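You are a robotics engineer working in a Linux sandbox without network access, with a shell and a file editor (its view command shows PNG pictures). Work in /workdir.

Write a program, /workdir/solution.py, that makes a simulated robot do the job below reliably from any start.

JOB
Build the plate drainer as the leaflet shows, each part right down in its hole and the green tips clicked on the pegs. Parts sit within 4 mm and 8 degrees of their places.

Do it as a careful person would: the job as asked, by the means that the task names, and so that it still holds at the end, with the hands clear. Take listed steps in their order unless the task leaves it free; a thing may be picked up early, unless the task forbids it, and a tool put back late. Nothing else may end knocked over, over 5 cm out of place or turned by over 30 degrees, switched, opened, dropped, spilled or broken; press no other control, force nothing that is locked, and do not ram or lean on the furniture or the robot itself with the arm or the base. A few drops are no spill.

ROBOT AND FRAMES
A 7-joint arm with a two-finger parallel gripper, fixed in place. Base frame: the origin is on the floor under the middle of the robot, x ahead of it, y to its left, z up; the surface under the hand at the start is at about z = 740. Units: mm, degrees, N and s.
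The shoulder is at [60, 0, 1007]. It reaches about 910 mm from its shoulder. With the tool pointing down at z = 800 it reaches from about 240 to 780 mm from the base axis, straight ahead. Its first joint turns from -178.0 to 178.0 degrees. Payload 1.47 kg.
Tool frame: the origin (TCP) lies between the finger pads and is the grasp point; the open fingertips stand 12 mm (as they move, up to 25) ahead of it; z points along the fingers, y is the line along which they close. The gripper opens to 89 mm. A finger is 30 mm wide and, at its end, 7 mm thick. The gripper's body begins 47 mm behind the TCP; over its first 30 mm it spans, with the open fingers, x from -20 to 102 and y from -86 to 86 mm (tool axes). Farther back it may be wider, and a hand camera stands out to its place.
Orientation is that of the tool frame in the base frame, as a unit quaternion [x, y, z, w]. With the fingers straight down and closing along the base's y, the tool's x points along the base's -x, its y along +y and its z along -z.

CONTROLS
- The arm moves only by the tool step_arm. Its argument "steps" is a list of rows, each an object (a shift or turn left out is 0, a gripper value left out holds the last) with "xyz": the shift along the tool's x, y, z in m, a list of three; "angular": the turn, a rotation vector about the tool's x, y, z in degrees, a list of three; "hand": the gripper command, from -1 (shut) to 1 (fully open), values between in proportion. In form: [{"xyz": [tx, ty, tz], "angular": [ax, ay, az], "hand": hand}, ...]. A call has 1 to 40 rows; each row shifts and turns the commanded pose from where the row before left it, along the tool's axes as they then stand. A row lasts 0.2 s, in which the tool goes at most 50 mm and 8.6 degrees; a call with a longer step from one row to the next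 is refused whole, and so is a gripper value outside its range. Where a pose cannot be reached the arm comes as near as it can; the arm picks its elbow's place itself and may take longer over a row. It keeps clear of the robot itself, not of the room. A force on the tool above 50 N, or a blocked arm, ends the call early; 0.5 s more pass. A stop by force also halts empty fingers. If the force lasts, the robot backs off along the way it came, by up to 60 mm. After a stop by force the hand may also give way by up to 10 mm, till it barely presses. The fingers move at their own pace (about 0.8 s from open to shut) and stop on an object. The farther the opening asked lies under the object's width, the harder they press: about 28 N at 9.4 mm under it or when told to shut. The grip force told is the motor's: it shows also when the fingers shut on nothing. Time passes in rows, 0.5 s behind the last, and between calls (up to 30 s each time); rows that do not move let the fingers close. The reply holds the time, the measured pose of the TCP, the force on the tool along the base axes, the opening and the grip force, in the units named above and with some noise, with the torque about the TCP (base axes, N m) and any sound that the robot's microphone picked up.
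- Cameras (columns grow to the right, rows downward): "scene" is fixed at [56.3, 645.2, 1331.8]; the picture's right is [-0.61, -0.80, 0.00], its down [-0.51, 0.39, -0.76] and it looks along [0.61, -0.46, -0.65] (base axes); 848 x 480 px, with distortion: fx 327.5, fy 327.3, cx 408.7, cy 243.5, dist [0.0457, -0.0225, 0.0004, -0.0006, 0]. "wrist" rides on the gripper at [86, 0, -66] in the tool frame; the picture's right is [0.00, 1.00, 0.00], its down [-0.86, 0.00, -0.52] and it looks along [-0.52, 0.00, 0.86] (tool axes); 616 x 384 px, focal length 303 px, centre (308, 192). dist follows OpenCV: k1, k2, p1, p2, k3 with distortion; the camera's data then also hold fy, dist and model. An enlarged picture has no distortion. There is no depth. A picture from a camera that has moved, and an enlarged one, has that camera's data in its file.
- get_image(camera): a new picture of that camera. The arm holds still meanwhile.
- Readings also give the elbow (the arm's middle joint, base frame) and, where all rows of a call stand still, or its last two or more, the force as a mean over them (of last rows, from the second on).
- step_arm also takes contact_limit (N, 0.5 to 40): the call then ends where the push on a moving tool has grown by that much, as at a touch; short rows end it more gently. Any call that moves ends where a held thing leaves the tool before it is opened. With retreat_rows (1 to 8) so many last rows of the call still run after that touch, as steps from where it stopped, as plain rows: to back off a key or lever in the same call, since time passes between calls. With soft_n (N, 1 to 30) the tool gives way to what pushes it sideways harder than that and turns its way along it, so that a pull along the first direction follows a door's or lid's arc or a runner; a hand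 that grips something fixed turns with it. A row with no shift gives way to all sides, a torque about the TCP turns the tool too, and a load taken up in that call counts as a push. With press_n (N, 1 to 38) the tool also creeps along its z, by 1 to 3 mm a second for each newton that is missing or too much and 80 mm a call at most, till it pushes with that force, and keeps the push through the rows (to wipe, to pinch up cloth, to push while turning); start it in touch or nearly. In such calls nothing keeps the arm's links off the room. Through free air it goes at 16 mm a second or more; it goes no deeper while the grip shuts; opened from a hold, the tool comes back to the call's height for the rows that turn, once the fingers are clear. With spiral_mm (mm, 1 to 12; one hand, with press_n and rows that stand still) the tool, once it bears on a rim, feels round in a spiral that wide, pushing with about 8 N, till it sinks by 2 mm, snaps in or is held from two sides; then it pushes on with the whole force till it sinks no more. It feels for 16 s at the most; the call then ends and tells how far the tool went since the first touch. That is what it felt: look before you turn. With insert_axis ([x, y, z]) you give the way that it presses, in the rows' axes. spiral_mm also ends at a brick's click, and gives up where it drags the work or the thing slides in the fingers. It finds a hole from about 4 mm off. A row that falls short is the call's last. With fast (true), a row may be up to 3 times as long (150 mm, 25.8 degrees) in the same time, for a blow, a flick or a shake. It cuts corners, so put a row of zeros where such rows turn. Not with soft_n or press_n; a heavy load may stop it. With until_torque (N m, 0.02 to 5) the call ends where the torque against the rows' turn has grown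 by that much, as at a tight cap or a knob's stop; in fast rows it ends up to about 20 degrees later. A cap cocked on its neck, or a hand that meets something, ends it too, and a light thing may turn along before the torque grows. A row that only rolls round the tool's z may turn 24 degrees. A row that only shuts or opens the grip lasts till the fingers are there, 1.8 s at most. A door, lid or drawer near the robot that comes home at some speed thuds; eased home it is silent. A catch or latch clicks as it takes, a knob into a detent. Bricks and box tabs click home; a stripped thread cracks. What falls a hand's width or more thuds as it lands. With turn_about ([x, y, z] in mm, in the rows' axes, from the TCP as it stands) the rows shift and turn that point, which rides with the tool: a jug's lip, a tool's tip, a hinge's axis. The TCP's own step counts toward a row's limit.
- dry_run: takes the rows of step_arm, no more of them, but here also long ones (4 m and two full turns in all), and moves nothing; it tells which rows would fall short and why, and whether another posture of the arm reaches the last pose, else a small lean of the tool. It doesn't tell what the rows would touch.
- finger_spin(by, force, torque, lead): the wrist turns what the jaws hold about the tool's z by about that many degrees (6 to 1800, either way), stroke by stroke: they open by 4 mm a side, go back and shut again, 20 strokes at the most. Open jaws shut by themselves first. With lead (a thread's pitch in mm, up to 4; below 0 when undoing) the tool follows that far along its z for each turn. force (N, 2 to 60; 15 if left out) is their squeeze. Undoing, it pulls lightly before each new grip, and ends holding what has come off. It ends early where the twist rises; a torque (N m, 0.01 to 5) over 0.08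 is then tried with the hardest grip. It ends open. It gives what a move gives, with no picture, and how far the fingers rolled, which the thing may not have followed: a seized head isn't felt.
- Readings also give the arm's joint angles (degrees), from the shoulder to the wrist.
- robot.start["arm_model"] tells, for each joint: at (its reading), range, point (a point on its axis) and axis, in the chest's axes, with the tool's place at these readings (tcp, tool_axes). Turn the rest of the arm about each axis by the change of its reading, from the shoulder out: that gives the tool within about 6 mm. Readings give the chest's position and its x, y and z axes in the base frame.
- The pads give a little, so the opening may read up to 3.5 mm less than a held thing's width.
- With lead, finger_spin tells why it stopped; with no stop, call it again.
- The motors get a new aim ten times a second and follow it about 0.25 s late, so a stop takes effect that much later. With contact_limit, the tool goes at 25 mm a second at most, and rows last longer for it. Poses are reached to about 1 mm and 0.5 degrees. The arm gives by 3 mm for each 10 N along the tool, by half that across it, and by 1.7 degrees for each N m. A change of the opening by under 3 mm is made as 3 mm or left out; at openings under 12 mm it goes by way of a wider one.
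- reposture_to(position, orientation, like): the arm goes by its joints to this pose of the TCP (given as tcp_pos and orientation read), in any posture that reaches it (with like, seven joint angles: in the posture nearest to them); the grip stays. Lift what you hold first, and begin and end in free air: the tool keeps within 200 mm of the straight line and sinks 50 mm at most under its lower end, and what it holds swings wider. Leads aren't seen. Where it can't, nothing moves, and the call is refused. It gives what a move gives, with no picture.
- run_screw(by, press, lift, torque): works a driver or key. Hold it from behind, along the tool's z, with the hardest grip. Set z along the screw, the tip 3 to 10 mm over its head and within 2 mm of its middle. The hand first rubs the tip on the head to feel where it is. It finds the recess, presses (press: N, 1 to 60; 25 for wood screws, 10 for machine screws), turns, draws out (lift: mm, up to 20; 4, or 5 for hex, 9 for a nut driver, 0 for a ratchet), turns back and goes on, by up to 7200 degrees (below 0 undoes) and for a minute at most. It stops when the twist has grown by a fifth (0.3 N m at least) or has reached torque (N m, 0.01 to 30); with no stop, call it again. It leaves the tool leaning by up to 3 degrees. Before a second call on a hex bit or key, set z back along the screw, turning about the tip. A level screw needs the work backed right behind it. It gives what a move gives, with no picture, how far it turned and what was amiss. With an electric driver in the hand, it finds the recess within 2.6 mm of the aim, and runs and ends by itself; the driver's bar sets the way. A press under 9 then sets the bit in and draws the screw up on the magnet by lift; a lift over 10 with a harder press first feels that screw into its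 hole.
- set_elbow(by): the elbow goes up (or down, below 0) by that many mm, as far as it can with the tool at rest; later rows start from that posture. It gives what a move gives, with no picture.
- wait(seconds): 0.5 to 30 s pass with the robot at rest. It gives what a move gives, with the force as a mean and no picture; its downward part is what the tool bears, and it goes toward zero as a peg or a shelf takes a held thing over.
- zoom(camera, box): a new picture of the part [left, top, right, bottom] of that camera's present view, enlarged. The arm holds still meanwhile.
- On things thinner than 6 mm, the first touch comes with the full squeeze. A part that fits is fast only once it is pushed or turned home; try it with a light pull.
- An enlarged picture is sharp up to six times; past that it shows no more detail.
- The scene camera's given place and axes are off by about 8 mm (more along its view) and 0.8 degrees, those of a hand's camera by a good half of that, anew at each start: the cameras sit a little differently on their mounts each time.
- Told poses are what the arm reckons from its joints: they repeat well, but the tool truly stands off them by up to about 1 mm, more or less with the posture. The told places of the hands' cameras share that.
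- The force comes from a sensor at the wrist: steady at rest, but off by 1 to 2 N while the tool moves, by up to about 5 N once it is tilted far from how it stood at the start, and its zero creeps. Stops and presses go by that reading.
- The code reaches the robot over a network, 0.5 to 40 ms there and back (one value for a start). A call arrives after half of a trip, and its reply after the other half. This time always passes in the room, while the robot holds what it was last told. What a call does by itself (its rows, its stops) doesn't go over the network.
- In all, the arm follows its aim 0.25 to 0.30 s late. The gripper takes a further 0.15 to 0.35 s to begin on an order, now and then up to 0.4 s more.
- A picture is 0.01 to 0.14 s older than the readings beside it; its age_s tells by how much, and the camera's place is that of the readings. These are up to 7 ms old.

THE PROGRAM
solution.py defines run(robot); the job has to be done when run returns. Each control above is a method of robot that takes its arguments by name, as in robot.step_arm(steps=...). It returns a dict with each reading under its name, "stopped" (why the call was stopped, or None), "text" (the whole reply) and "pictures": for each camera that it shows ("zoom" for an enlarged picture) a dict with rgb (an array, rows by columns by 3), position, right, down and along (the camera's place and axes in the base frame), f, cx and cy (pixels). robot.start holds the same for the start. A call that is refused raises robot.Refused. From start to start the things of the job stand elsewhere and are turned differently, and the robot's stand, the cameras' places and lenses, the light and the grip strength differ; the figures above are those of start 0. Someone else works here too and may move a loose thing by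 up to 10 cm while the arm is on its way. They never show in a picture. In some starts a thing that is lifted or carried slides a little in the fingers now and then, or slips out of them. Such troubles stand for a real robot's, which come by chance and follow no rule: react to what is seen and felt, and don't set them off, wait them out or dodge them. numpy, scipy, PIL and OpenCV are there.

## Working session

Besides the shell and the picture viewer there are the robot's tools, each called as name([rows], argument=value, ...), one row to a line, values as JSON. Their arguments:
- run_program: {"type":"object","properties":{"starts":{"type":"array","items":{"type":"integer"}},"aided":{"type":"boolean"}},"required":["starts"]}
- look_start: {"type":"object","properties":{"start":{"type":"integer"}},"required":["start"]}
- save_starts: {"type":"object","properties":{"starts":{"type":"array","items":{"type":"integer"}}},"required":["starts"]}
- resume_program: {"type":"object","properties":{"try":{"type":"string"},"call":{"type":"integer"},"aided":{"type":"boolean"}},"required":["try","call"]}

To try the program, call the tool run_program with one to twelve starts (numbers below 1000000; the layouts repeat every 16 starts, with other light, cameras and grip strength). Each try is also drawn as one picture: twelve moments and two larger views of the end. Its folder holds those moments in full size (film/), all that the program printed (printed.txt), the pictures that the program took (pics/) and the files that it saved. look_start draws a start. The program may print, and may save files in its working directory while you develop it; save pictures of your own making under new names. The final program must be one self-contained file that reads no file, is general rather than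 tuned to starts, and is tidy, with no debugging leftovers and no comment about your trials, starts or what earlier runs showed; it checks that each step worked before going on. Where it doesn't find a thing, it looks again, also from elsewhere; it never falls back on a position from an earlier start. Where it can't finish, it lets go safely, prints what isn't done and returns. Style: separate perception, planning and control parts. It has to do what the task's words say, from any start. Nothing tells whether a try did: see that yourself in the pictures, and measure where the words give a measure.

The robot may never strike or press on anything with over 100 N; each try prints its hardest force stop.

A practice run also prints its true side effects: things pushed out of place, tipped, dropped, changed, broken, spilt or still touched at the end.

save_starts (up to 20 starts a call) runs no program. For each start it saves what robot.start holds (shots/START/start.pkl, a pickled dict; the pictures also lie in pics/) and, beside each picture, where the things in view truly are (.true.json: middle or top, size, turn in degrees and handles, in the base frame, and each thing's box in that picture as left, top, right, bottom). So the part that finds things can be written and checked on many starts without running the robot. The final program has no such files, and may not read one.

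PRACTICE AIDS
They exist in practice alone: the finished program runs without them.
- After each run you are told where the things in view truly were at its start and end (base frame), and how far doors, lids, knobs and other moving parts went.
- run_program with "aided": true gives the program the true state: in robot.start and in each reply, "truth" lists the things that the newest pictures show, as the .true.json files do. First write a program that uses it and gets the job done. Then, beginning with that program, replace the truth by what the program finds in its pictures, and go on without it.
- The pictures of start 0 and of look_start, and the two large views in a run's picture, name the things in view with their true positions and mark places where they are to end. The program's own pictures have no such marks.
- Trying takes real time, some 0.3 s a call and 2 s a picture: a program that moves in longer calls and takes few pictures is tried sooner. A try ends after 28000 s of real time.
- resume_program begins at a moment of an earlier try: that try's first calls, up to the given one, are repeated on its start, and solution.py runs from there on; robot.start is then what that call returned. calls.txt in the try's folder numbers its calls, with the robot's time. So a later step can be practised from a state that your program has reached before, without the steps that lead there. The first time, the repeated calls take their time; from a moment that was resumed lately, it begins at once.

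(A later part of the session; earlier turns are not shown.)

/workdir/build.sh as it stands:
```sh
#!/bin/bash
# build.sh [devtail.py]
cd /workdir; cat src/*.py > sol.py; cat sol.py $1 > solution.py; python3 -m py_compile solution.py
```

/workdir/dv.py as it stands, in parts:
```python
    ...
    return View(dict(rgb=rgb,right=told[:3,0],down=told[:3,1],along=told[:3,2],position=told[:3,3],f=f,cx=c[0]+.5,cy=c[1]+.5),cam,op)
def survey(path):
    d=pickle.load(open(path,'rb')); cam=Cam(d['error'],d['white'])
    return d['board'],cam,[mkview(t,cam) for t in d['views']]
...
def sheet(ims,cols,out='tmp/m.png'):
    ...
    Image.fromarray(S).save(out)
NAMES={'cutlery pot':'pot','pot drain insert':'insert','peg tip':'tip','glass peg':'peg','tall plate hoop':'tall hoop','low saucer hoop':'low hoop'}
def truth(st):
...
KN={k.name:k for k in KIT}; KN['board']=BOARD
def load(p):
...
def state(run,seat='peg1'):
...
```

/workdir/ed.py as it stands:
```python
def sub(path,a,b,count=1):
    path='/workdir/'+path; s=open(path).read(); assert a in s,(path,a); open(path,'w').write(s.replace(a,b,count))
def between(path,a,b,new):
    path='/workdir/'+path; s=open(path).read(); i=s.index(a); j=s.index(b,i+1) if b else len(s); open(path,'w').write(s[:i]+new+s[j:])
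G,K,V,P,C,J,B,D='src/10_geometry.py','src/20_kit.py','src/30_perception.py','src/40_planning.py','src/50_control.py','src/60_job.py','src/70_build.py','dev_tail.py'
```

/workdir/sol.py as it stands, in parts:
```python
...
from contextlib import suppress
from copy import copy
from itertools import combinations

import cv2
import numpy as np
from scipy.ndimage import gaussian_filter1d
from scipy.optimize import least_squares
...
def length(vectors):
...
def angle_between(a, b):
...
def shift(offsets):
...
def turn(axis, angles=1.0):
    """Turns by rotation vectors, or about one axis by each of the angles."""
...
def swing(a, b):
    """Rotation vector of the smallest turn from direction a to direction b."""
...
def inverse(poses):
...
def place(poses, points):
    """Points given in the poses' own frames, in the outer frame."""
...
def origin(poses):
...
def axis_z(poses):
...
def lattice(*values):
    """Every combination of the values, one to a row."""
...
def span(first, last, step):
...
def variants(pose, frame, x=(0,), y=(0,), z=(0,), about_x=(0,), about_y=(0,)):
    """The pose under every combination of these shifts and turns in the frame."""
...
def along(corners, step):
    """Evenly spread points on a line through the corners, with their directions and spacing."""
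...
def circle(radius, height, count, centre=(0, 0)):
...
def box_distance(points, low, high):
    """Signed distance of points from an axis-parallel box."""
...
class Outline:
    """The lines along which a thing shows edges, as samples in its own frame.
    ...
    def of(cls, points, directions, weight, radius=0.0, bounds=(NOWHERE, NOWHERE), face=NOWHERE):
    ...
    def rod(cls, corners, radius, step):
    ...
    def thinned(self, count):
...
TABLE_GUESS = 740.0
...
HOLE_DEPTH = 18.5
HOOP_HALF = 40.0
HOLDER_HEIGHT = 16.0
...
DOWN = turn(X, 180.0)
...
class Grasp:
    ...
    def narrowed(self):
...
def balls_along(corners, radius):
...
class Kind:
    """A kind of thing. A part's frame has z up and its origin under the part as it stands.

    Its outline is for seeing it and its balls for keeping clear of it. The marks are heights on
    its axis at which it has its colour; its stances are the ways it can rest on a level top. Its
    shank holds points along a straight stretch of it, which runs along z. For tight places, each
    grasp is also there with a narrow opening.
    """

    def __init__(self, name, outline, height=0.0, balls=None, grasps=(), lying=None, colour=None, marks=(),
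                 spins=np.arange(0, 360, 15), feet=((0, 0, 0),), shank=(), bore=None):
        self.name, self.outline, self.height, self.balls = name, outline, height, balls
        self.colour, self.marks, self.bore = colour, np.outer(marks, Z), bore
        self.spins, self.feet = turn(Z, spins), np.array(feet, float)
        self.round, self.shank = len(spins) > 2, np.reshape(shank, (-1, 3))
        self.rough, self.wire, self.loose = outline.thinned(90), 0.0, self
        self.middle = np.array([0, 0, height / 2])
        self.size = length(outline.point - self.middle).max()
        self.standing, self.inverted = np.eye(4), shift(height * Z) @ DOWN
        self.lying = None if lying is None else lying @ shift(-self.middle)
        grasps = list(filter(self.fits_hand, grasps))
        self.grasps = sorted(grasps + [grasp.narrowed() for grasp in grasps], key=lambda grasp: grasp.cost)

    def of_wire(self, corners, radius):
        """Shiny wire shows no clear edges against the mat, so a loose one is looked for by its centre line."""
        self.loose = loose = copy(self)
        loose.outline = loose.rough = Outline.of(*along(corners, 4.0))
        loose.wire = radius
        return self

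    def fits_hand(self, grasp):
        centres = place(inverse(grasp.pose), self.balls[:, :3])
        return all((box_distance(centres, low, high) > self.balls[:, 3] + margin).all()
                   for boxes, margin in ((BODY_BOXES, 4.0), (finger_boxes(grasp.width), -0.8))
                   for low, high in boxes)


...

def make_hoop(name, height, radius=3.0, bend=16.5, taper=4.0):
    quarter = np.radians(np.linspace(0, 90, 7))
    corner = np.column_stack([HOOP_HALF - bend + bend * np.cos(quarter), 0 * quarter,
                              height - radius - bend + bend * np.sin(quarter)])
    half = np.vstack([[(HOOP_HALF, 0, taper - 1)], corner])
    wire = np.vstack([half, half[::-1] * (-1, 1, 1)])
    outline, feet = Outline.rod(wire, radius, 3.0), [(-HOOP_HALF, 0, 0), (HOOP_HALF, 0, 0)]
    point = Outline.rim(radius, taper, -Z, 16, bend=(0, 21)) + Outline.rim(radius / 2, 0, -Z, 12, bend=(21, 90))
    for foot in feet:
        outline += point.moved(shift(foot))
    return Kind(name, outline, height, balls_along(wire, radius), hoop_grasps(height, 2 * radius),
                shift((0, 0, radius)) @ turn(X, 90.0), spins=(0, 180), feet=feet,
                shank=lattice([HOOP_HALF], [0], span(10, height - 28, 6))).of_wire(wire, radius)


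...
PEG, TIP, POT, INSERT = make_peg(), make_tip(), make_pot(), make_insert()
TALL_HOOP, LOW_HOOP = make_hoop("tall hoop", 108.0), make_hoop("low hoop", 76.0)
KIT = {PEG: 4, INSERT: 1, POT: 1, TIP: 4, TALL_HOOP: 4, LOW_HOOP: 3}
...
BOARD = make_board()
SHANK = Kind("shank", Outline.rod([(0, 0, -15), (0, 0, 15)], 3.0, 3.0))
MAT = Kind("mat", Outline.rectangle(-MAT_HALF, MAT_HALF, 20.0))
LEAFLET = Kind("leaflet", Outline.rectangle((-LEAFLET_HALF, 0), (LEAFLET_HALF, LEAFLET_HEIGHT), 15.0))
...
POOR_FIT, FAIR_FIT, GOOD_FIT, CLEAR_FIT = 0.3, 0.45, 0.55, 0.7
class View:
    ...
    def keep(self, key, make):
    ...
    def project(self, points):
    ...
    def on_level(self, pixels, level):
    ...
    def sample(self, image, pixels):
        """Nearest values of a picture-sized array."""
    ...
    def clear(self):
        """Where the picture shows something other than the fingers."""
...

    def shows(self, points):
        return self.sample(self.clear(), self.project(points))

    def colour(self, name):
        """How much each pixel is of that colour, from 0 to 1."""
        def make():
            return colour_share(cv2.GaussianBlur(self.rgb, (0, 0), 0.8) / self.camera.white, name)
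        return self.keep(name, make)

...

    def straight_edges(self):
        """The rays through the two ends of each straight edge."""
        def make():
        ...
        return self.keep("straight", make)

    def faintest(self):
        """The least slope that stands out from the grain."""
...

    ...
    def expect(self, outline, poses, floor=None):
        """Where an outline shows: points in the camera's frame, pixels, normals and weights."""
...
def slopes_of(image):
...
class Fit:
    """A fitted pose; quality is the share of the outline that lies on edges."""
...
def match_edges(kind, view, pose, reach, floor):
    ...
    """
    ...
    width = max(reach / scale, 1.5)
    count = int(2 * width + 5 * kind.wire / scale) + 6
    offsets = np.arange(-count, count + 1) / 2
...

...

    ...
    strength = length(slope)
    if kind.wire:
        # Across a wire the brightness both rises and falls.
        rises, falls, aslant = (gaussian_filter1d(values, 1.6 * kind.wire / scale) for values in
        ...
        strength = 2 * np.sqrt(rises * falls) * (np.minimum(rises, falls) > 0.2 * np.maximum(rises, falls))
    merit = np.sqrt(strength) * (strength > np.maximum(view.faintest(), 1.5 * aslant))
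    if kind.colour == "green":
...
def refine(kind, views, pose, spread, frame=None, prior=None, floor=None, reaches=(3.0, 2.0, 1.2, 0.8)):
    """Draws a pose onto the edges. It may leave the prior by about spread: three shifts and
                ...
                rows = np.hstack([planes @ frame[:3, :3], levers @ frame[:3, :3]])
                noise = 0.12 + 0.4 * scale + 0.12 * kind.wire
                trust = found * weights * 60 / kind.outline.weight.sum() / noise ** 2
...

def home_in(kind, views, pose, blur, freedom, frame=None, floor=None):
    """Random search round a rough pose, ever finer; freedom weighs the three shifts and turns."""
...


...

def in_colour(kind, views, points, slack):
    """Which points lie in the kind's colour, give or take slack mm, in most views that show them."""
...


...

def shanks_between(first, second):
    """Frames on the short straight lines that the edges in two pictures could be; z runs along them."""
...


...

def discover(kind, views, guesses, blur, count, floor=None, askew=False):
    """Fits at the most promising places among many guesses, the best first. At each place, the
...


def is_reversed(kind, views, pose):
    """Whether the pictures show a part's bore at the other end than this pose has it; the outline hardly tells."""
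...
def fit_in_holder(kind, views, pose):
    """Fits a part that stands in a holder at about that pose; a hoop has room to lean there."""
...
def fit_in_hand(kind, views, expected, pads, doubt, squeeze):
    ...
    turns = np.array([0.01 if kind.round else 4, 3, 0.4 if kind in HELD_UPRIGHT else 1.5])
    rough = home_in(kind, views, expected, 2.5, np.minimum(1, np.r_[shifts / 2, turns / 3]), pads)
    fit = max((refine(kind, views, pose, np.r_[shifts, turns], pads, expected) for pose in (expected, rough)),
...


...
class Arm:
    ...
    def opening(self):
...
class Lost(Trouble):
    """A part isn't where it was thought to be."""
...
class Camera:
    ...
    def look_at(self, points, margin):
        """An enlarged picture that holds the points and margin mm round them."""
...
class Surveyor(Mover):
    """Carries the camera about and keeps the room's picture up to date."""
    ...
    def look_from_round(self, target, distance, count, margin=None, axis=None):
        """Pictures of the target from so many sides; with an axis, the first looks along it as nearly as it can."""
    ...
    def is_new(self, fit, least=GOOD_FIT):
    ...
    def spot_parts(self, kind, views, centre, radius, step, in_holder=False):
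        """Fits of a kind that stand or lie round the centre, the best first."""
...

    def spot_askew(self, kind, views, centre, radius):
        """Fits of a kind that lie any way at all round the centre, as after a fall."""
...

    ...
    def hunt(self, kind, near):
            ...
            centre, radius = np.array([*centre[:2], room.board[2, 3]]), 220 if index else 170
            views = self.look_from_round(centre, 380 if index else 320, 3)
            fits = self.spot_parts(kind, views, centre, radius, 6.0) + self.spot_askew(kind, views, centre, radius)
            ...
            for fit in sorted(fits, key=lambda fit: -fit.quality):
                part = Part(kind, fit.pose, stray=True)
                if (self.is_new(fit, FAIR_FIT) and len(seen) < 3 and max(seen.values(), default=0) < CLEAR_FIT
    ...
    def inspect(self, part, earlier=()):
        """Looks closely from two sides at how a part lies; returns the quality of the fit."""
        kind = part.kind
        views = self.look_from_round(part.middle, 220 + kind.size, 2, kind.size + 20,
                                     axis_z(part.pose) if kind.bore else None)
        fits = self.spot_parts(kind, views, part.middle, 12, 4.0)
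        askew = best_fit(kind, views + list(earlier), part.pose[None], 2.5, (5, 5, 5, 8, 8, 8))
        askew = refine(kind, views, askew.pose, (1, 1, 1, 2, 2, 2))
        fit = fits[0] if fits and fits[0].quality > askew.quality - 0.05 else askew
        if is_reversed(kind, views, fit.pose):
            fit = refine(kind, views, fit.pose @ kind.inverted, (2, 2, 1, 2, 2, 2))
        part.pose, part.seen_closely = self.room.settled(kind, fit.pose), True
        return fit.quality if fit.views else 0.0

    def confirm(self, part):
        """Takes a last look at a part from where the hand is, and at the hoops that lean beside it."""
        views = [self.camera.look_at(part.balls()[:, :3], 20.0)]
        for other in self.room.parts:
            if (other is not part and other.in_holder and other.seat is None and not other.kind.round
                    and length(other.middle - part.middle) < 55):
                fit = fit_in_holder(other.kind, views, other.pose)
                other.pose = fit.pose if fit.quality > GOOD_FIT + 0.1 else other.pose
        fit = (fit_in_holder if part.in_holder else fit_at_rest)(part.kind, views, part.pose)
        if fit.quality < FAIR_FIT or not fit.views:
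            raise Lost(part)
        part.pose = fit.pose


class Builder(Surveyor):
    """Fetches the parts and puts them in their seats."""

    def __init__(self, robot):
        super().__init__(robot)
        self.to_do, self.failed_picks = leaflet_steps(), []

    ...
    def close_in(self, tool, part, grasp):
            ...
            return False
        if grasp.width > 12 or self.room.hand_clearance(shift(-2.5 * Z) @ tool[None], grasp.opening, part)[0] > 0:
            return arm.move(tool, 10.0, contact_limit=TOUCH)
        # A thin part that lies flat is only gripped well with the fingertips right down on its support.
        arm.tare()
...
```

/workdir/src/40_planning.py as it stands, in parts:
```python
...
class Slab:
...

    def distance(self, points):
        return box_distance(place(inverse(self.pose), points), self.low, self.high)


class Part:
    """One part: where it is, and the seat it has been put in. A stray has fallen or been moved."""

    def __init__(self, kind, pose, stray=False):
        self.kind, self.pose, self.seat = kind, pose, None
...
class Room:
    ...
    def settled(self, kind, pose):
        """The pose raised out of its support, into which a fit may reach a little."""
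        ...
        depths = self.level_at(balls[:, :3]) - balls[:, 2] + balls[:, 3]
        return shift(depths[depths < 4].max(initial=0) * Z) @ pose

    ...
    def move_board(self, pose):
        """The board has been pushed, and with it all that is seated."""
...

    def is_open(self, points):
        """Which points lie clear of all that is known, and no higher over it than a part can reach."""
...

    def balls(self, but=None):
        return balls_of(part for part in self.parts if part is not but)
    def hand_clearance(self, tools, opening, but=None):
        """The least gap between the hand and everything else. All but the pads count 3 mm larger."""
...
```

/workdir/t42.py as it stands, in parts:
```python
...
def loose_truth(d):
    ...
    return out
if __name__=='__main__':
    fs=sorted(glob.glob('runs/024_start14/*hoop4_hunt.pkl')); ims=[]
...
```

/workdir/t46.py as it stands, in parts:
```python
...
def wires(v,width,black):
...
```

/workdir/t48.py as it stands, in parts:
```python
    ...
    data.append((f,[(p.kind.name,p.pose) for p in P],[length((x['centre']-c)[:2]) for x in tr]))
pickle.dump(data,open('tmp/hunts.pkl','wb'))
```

```bash
cd /workdir && cat > tmp/e5.py <<'E'
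from ed import *
# ---- kit
between(K,'''    Its outline is for seeing it''','''    def fits_hand(''','''    Its outline is for seeing it and its balls for keeping clear of it. The marks are heights on
    its axis at which it has its colour; its stances are the ways it can rest on a level top. Its
    shank holds points along a straight stretch of it, which runs along z. A part of wire also has
    a centre line and a finish. For tight places, each grasp is also there with a narrow opening.
    """

    def __init__(self, name, outline, height=0.0, balls=None, grasps=(), lying=None, colour=None, marks=(),
                 spins=np.arange(0, 360, 15), feet=((0, 0, 0),), shank=(), bore=None, wire=None, finish=None):
        self.name, self.outline, self.height, self.balls = name, outline, height, balls
        self.colour, self.marks, self.bore = colour, np.outer(marks, Z), bore
        self.spins, self.feet = turn(Z, spins), np.array(feet, float)
        self.round, self.shank = len(spins) > 2, np.reshape(shank, (-1, 3))
        self.rough, self.wire, self.finish = outline.thinned(90), wire, finish
        self.middle = np.array([0, 0, height / 2])
        self.size = length(outline.point - self.middle).max()
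        self.standing, self.inverted = np.eye(4), shift(height * Z) @ DOWN
        self.lying = None if lying is None else lying @ shift(-self.middle)
        grasps = list(filter(self.fits_hand, grasps))
        self.grasps = sorted(grasps + [grasp.narrowed() for grasp in grasps], key=lambda grasp: grasp.cost)

''')
sub(K,"def make_hoop(name, height, radius=3.0,","def make_hoop(name, height, finish, radius=WIRE / 2,")
sub(K,"span(10, height - 28, 6))).of_wire(wire, radius)","span(10, height - 28, 6)), wire=Outline.of(*along(wire, 4.0)),\n                finish=finish)")
sub(K,'make_hoop("tall hoop", 108.0), make_hoop("low hoop", 76.0)','make_hoop("tall hoop", 108.0, "shiny"), make_hoop("low hoop", 76.0, "black")')
sub(K,"HOOP_HALF = 40.0","HOOP_HALF, WIRE = 40.0, 6.0")
sub(K,'''SHANK = Kind("shank", Outline.rod([(0, 0, -15), (0, 0, 15)], 3.0, 3.0))
''','')
sub(G,"from scipy.ndimage import gaussian_filter1d","from scipy.ndimage import gaussian_filter, maximum_filter")
sub(G,"from itertools import combinations\n","")
# ---- perception
between(V,'''    def shows(self, points):''','''    def colour(self''','''    def without(self, balls):
        """The same picture, but blind where it shows these balls."""
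        view, mask = copy(self), self.clear().astype(np.uint8)
        local = place(inverse(self.pose), balls[:, :3])
        for pixel, radius, depth in zip(self.pixels(local), balls[:, 3] + 2.5, local[:, 2]):
            if depth > 40:
                cv2.circle(mask, (round(pixel[0]), round(pixel[1])), round(radius * self.focal / depth), 0, -1)
        view.kept = {**self.kept, "clear": mask > 0}
        return view

    def shows(self, points):
        return self.sample(self.clear(), self.project(points))

''')
between(V,'''    def straight_edges(self):''','''    def faintest(self''','''    def wires(self, finish):
        """How much each pixel stands out as part of something as thin as wire, from 0 to 1. The values
        are complex, with twice the angle of the wire's normal."""
        def make():
            middle = self.on_level(self.centre - (0, 0.1 * len(self.rgb)), TABLE_GUESS + 40)
            width = WIRE * self.focal / length(middle - origin(self.pose))
            rgb = cv2.GaussianBlur(self.rgb, (0, 0), max(0.6, width / 10))
            disc = cv2.getStructuringElement(cv2.MORPH_ELLIPSE, (2 * int(0.85 * width) + 1,) * 2)
            high, low = (cv2.morphologyEx(rgb, way, disc) for way in (cv2.MORPH_CLOSE, cv2.MORPH_OPEN))
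            contrast = ((high - rgb) / 1.5 if finish == "black" else high - low).max(-1) / (high.mean(-1) + 40)
            share = cv2.GaussianBlur(np.clip((contrast - 0.05) / 0.15, 0, 1), (0, 0), width / 4)
            across, down = slopes_of(rgb)
            real, imaginary, power = (cv2.GaussianBlur(part.sum(-1), (0, 0), width / 2) for part in
                                      (across ** 2 - down ** 2, 2 * across * down, across ** 2 + down ** 2))
            return share * (real + 1j * imaginary) / (power + 1e-3)
        return self.keep(finish, make)

''')
between(V,'''        # Across a wire the brightness''','''    merit = np.sqrt''','')
sub(V,"    if kind.wire:\n","")
sub(V,"int(2 * width + 5 * kind.wire / scale) + 6","int(2 * width) + 6")
sub(V," + 0.12 * kind.wire","")
between(V,'''def home_in(''','''def in_colour(''','''def home_in(rate, kind, poses, blur, freedom, frame=None, tries=160, shrink=0.75):
    """Random search round one or more rough poses, ever finer; freedom weighs the three shifts and turns."""
    random = np.random.default_rng(0)
    scales = np.array(freedom, float) * np.repeat([0.8, np.degrees(0.8 / kind.size)], 3)
    while blur > 0.9:
        centre = shift(place(poses, kind.middle))[..., None, :, :] if frame is None else frame
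        steps = random.normal(size=(tries, 6)) * scales * blur
        steps[0] = 0
        trials = centre @ shift(steps[:, :3]) @ turn(steps[:, 3:]) @ inverse(centre) @ poses[..., None, :, :]
        best = rate(trials, blur).argmax(-1)
        poses = np.take_along_axis(trials, best[..., None, None, None], -3)[..., 0, :, :]
        blur *= shrink
    return poses


def best_fit(kind, views, guesses, blur, spread, floor=None, frame=None, prior=None, reaches=(2.0, 1.2, 0.8)):
    """The fit from the most promising of many guesses."""
    rate = partial(agreement, kind, views, floor=floor)
    guess = guesses[rate(guesses, blur).argmax()]
    pose = home_in(rate, kind, guess, blur, np.minimum(1, np.array(spread) / (6, 6, 6, 8, 8, 8)), frame)
    return refine(kind, views, pose, spread, frame, guess if prior is None else prior, floor, reaches)


def wire_shares(kind, views, poses):
    """How much of a hoop's centre line shows as wire. Its weakest quarter counts extra, and what is
    seldom seen counts less."""
    met, seen = 0.0, 0.15 * len(views) * kind.wire.weight
    for view in views:
        _, pixels, normals, weights = view.expect(kind.wire, poses)
        found = view.sample(view.wires(kind.finish), pixels) * (normals[..., 0] - 1j * normals[..., 1]) ** 2
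        met, seen = met + weights * np.maximum(found.real, 0), seen + weights
    quarters = [a.sum(-1) / b.sum(-1) for a, b in zip(np.array_split(met, 4, -1), np.array_split(seen, 4, -1))]
    return np.mean(quarters, axis=0) + np.min(quarters, axis=0) / 2


def fit_wires(kind, views, guesses, freedom=(1, 1, 1, 1, 1, 1)):
    """Fits a hoop's centre line from each guess, as shiny wire may show no clear edges; the best first."""
    poses = home_in(lambda trials, _: wire_shares(kind, views, trials), kind, guesses, 12.0, np.divide(freedom, 3),
                    tries=max(50, 400 // len(guesses)), shrink=0.85)
    fits = [Fit(kind, pose, share, len(views)) for pose, share in zip(poses, wire_shares(kind, views, poses))]
    return sorted(fits, key=lambda fit: -fit.quality)


''')
sub(G,"from copy import copy\n","from copy import copy\nfrom functools import partial\n")
sub(V,"rough = home_in(kind, views, expected, 2.5, np.minimum(1, np.r_[shifts / 2, turns / 3]), pads)","freedom = np.minimum(1, np.r_[shifts / 2, turns / 3])\n    rough = home_in(partial(agreement, kind, views), kind, expected, 2.5, freedom, pads)")
between(V,'''def shanks_between(''','''def discover(''','''class Block:
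    """A block of space. Each cell tells whether the pictures speak for a kind of part there (above 0) or against."""
    STEP = 3.0

    def __init__(self, kind, views, low, high):
        marks = [np.arange(a, b, self.STEP) for a, b in zip(low, high)]
        points, votes = lattice(*marks), 0.0
        for view in views:
            share = abs(view.wires(kind.finish)) if kind.wire else view.colour(kind.colour)
            votes = votes + view.sample((share - 0.4) * view.clear(), view.project(points)) / len(views)
        self.low, self.votes = low, votes.reshape([len(mark) for mark in marks]).astype(np.float32)
        self.votes[[0, -1]] = self.votes[:, [0, -1]] = self.votes[:, :, [0, 1, -1]] = -0.4
        self.widened = (self.votes + maximum_filter(self.votes, 3)) / 2

    def support(self, points):
        """The mean vote for each set of points."""
        cells = np.clip(((points - self.low) / self.STEP + 0.5).astype(np.int32), 0, np.array(self.votes.shape) - 1)
        return self.widened[cells[..., 0], cells[..., 1], cells[..., 2]].mean(-1)

    def shanks(self, count):
        """Frames on the best supported short straight lines; z runs along them."""
        smooth = gaussian_filter(self.votes, 0.8)
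        peaks = np.argwhere((smooth == maximum_filter(smooth, 3)) & (self.votes > 0.05))
        seeds = self.low + self.STEP * peaks[np.argsort(-smooth[tuple(peaks.T)])[:5 * count]]
        heights = (np.arange(400) + 0.5) / 400
        ways = place(turn(Z, np.arange(400) * 137.5), X) * np.sqrt(1 - heights ** 2)[:, None] + np.outer(heights, Z)
        lines = self.support(seeds[:, None, None] + ways[:, None] * span(-24, 24, 6)[:, None])
        best = np.argsort(-lines.max(1, initial=-1))[:count]
        return [shift(seeds[index]) @ turn(swing(Z, ways[lines[index].argmax()])) for index in best]


def askew_poses(kind, views, low, high):
    """The likeliest ways in which a part with a shank could lie anyhow within these bounds."""
    block, rolls = Block(kind, views, low, high), turn(Z, [0] if kind.round else np.arange(0, 360, 6))
    ways = (np.concatenate([rolls, rolls @ DOWN])[:, None] @ shift(-kind.shank)).reshape(-1, 4, 4)
    points = place(ways, kind.wire.point[::2] if kind.wire else np.outer(span(0, kind.height, 4), Z))
    found = []
    for shank in block.shanks(120):
        votes = block.support(place(shank, points))
        found += [(votes[index], shank @ ways[index]) for index in np.argsort(-votes)[:3]]
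    return np.reshape([pose for _, pose in sorted(found, key=lambda pair: -pair[0])], (-1, 4, 4))


''')
# ---- planning
between(P,'''    def is_open(self, points):''','''    def balls(self, but''','')
sub(P,"depths[depths < 4]","depths[depths < 7]")
sub(P,'''    def distance(self, points):
        return box_distance(place(inverse(self.pose), points), self.low, self.high)
''','''    def distance(self, points):
        return box_distance(place(inverse(self.pose), points), self.low, self.high)

    def seam(self):
        """Balls along the edges on which it stands, where a thin shadow runs."""
        corners = lattice(*zip(self.low[:2], self.high[:2]), self.low[2:])[[0, 1, 3, 2, 0]]
        return balls_along(place(self.pose, corners), 1.5)
''')
# ---- job
between(J,'''    def spot_askew(''','''    def survey(''','''    def unexplained(self, views, but=None):
        """The pictures without the other parts and the seams on the table, which all look like wire."""
        balls = np.vstack([self.room.balls(but)] + [slab.seam() for slab in self.room.supports])
        return [view.without(balls) for view in views]

    def spot_strays(self, kind, views, centre, radius):
        """Fits of a kind that lie any way at all round the centre, as after a fall; the best first."""
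        if len(views) < 2:
            return []
        low, high = centre - radius - 60, centre + radius + 60
        low[2], high[2] = self.room.table_level - 6, self.room.table_level + 160
        if kind.wire:
            self.follow_leans(views, centre, radius + 80)
            views = self.unexplained(views)
            guesses = askew_poses(kind, views, low, high)[:40]
            return fit_wires(kind, views, guesses) if len(guesses) else []
        fits = self.spot_parts(kind, views, centre, radius, 6.0)
        if len(kind.shank):
            guesses = askew_poses(kind, [view.without(self.room.balls()) for view in views], low, high)
            fits += discover(kind, views, guesses, 3.5, 4, askew=True)
        return sorted(fits, key=lambda fit: -fit.quality)

    def follow_leans(self, views, centre, radius, but=None):
        """Hoops have play in their holes: notes how those round the centre lean now."""
        for part in self.room.parts:
            if part is not but and part.in_holder and part.kind.wire and length((part.middle - centre)[:2]) < radius:
                fit = fit_in_holder(part.kind, views, part.pose)
                part.pose = fit.pose if fit.quality > GOOD_FIT + 0.1 else part.pose

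''')
between(J,'''            views = self.look_from_round(centre, 380 if index''','''                part = Part(kind, fit.pose, stray=True)''','''            views, seen = self.look_from_round(centre, 380 if index else 340, 5 if kind.wire else 3), {}
            for fit in self.spot_strays(kind, views, centre, radius):
''')
between(J,'''        kind = part.kind
        views = self.look_from_round(part.middle, 220''',None,'''        kind = part.kind
        views = self.look_from_round(part.middle, 220 + kind.size, 2, kind.size + 20,
                                     axis_z(part.pose) if kind.bore else None)
        if not views:
            return 0.0
        if kind.wire:
            near = variants(part.pose, part.pose, (-5, 0, 5), (-5, 0, 5), (-10, 0, 10))
            fit = fit_wires(kind, self.unexplained(views + list(earlier), part), near)[0]
        else:
            fits = self.spot_parts(kind, views, part.middle, 12, 4.0)
            askew = best_fit(kind, views + list(earlier), part.pose[None], 2.5, (5, 5, 5, 8, 8, 8))
            askew = refine(kind, views, askew.pose, (1, 1, 1, 2, 2, 2))
            fit = fits[0] if fits and fits[0].quality > askew.quality - 0.05 else askew
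        if is_reversed(kind, views, fit.pose):
            fit = refine(kind, views, fit.pose @ kind.inverted, (2, 2, 1, 2, 2, 2))
        part.pose, part.seen_closely = self.room.settled(kind, fit.pose), True
        return fit.quality if fit.views else 0.0

    def confirm(self, part):
        """Takes a last look at a part from where the hand is, and at the hoops that lean beside it."""
        views = [self.camera.look_at(part.balls()[:, :3], 20.0)]
        self.follow_leans(views, part.middle, 55, part)
        if part.kind.wire and not part.in_holder:
            fit = fit_wires(part.kind, self.unexplained(views, part), part.pose[None], (1, 1, 0, 0, 0, 0.5))[0]
        else:
            fit = (fit_in_holder if part.in_holder else fit_at_rest)(part.kind, views, part.pose)
        if fit.quality < FAIR_FIT or not fit.views:
            raise Lost(part)
        part.pose = fit.pose


''')
sub(B,'''        if grasp.width > 12 or self.room.hand_clearance(shift(-2.5 * Z) @ tool[None], grasp.opening, part)[0] > 0:
''','''        if grasp.width > 12 or part.upright:
''')
sub(B,"        # A thin part that lies flat is only gripped well with the fingertips right down on its support.","        # A thin part that lies is only gripped well with the fingertips right down on its support, or well past it.")
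E
PYTHONPATH=. python3 tmp/e5.py && ./build.sh && cat > t50.py <<'E'
from dv import *
from t42 import loose_truth
def surveyor(f,d,parts=None):
    S=Surveyor.__new__(Surveyor); S.room=state(f.split('/')[1])[0]; S.room.move_board(d['board']); S.room.parts=[Part(KN[n],p) for n,p in (parts or d['prior'][2])]; return S
def distinct(S,fits,n=4):
    out=[]
    for x in fits:
        if len(out)<n and all(length(place(x.pose,x.kind.middle)-place(o.pose,x.kind.middle))>15 for o in out) and S.is_new(x,0): out.append(x)
    return out
def report(res):
  for kn in ('tall hoop','low hoop'):
    R=[r for r in res if r[1]==kn]; P=[r for r in R if r[2]!=[]]
    if not P: continue
    print(kn,len(R),'present',len(P),'first',sum(bool(r[3]) and r[3][0][0]==0 for r in P),'t %.1f'%np.mean([r[5] for r in R]),'true',np.percentile([r[3][0][1] for r in P if r[3]],(0,10,20,50)),'err',np.percentile([r[3][0][2] for r in P if r[3]],(50,90)),'false',np.sort([r[4] for r in R])[-6:])
    print('  miss',*[(r[0],r[2],r[3] and r[3][0][0]) for r in P if not r[3] or r[3][0][0]])
if __name__=='__main__':
  res=[]
  for f,parts,off in pickle.load(open('tmp/hunts.pkl','rb')):
    d=load(f); c,r,_,kn=d['prior']; k=KN[kn]; t=time.time(); S=surveyor(f,d,parts); S.follow_leans=lambda *a:None
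    out=distinct(S,S.spot_strays(k,d['vs'],c,r))
    errs=[min([length(place(x.pose,k.middle)-y['centre']) for y in loose_truth(d)],default=99) for x in out]
    hit=[(i,x.quality,e) for i,(x,e) in enumerate(zip(out,errs)) if e<12]; false=max([x.quality for x,e in zip(out,errs) if e>30],default=0)
    res.append((f[14:21].replace('t',''),kn,off and round(off[0]),hit[:1],false,time.time()-t))
  report(res)
E
python3 t50.py
```

```text
tall hoop 49 present 29 first 23 t 2.7 true [0.53 0.65 0.69 0.79] err [3.25 6.79] false [0.79 0.79 0.82 0.85 0.9  0.98]
  miss ('12/o116', 165, []) ('12/o124', 143, []) ('14/o026', 40, 1) ('14/o061', 197, []) ('3/o049_', 4, []) ('6/o029_', 35, [])
low hoop 23 present 13 first 9 t 1.9 true [0.62 0.65 0.69 0.74] err [2.4  3.62] false [0.61 0.63 0.66 0.74 0.77 0.78]
  miss ('12/o146', 28, []) ('12/o149', 2, []) ('12/o157', 10, 2) ('6/o083_', 126, 1)
```

```bash
cd /workdir && cat > t51.py <<'E'
from t50 import *
L=[]
for f,parts,off in pickle.load(open('tmp/hunts.pkl','rb')):
    d=load(f); c,r,_,kn=d['prior']; k=KN[kn]; S=surveyor(f,d,parts); S.follow_leans=lambda *a:None
    for x in distinct(S,S.spot_strays(k,d['vs'],c,r)):
        m=place(x.pose,k.middle)
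        if min([length(m-y['centre']) for y in loose_truth(d)],default=99)>30:
            seen=[(v.expect(k.wire,x.pose)[3].sum()/k.wire.weight.sum()).round(2) for v in S.unexplained(d['vs'])]
            L.append((x.quality,f,kn,x.pose,place(inverse(d['board']),m).round(),round(angle_between(axis_z(x.pose),Z)),np.array(seen))); break
L.sort(key=lambda a:-a[0]); ims=[]
for q,f,kn,p,m,t,seen in L[:10]: print('%.2f'%q,f[14:21],kn,m,t,seen)
for q,f,kn,p,m,t,seen in L[:6]:
    for v in load(f)['vs']:
        im=v.rgb.astype(np.uint8); P=v.project(place(p,KN[kn].wire.point))
        for a in P: cv2.circle(im,(round(a[0]),round(a[1])),0,(255,0,0),-1)
        c=P.mean(0); ims.append(cv2.getRectSubPix(im,(190,190),(float(np.clip(c[0],95,520)),float(np.clip(c[1],95,288)))))
sheet(ims,6)
E
python3 t51.py
```

```text
0.98 6/o029_ tall hoop [ 50. 272.   8.] 112 [0.62 0.07 0.77]
0.90 14/o068 tall hoop [222. 656. 108.] 178 [0.79 0.   0.  ]
0.85 14/o076 tall hoop [ 207. -676.   75.] 105 [0.8 0.  0. ]
0.82 14/o026 tall hoop [110.  96.  -6.] 125 [0.   0.   0.73]
0.79 5/o074_ tall hoop [261. 718.  73.] 57 [0.73 0.   0.12]
0.79 12/o032 tall hoop [104.  -0.  12.] 92 [0.51 0.31 0.53]
0.78 12/o149 low hoop [-222.  370.   92.] 62 [0.   0.   0.69]
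0.78 14/o072 tall hoop [ 143. -130.   57.] 59 [0.   0.74 0.  ]
0.77 12/o044 tall hoop [246. 676.  82.] 144 [0.65 0.   0.  ]
0.77 6/o083_ low hoop [ 50. 318.  -3.] 167 [0.71 0.49 0.14]
```

View /workdir/tmp/m.png

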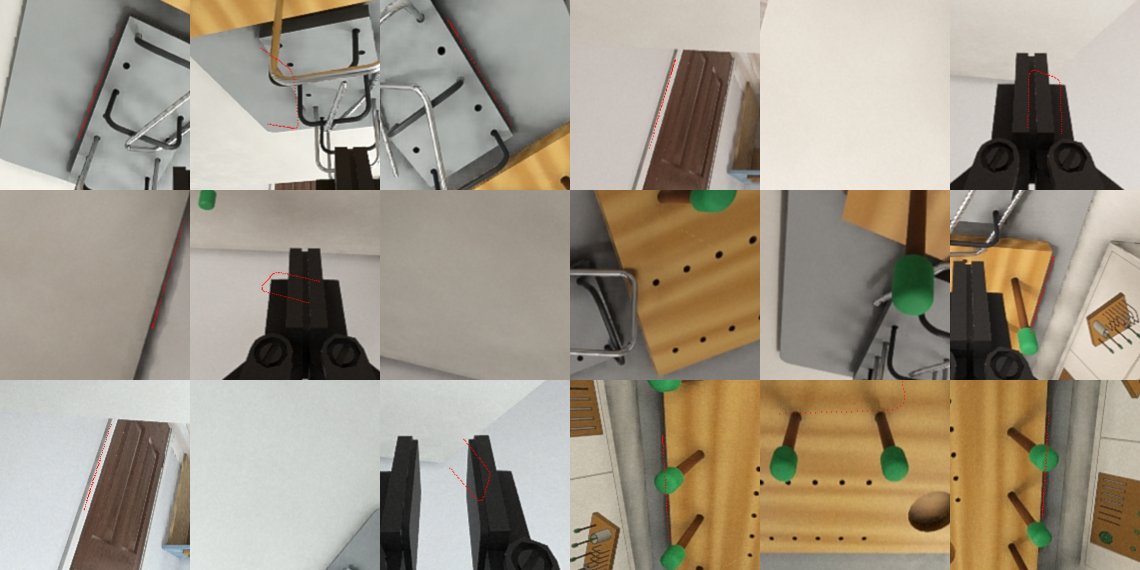

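```bash
cd /workdir && wc -l src/*.py && ls && cat ed.py && cat build.sh
```

```text
   211 src/10_geometry.py
   256 src/20_kit.py
   594 src/30_perception.py
   408 src/40_planning.py
   176 src/50_control.py
   219 src/60_job.py
   310 src/70_build.py
  2174 total
__pycache__
ba0.py
build.sh
dev_survey.py
dev_tail.py
dev_x.py
dv.py
ed.py
lf.sh
lg.sh
lib0.py
meas.py
mkdev.py
mont.py
pics
runs
shots
sol.py
sol_old.py
solution.py
src
start0
t1.py
t10.py
t11.py
t12.py
t13.py
t14.py
t15.py
t16.py
t17.py
t18.py
t19.py
t2.py
t20.py
t21.py
t22.py
t23.py
t24.py
t25.py
t26.py
t27.py
t28.py
t29.py
t3.py
t30.py
t31.py
t32.py
t33.py
t34.py
t35.py
t36.py
t37.py
t38.py
t39.py
t4.py
t40.py
t41.py
t42.py
t43.py
t44.py
t45.py
t46.py
t47.py
t48.py
t49.py
t5.py
t50.py
t51.py
t6.py
t7.py
t8.py
t9.py
tmp
def sub(path,a,b,count=1):
    path='/workdir/'+path; s=open(path).read(); assert a in s,(path,a); open(path,'w').write(s.replace(a,b,count))
def between(path,a,b,new):
    path='/workdir/'+path; s=open(path).read(); i=s.index(a); j=s.index(b,i+1) if b else len(s); open(path,'w').write(s[:i]+new+s[j:])
G,K,V,P,C,J,B,D='src/10_geometry.py','src/20_kit.py','src/30_perception.py','src/40_planning.py','src/50_control.py','src/60_job.py','src/70_build.py','dev_tail.py'
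#!/bin/bash
# build.sh [devtail.py]
cd /workdir; cat src/*.py > sol.py; cat sol.py $1 > solution.py; python3 -m py_compile solution.py
```

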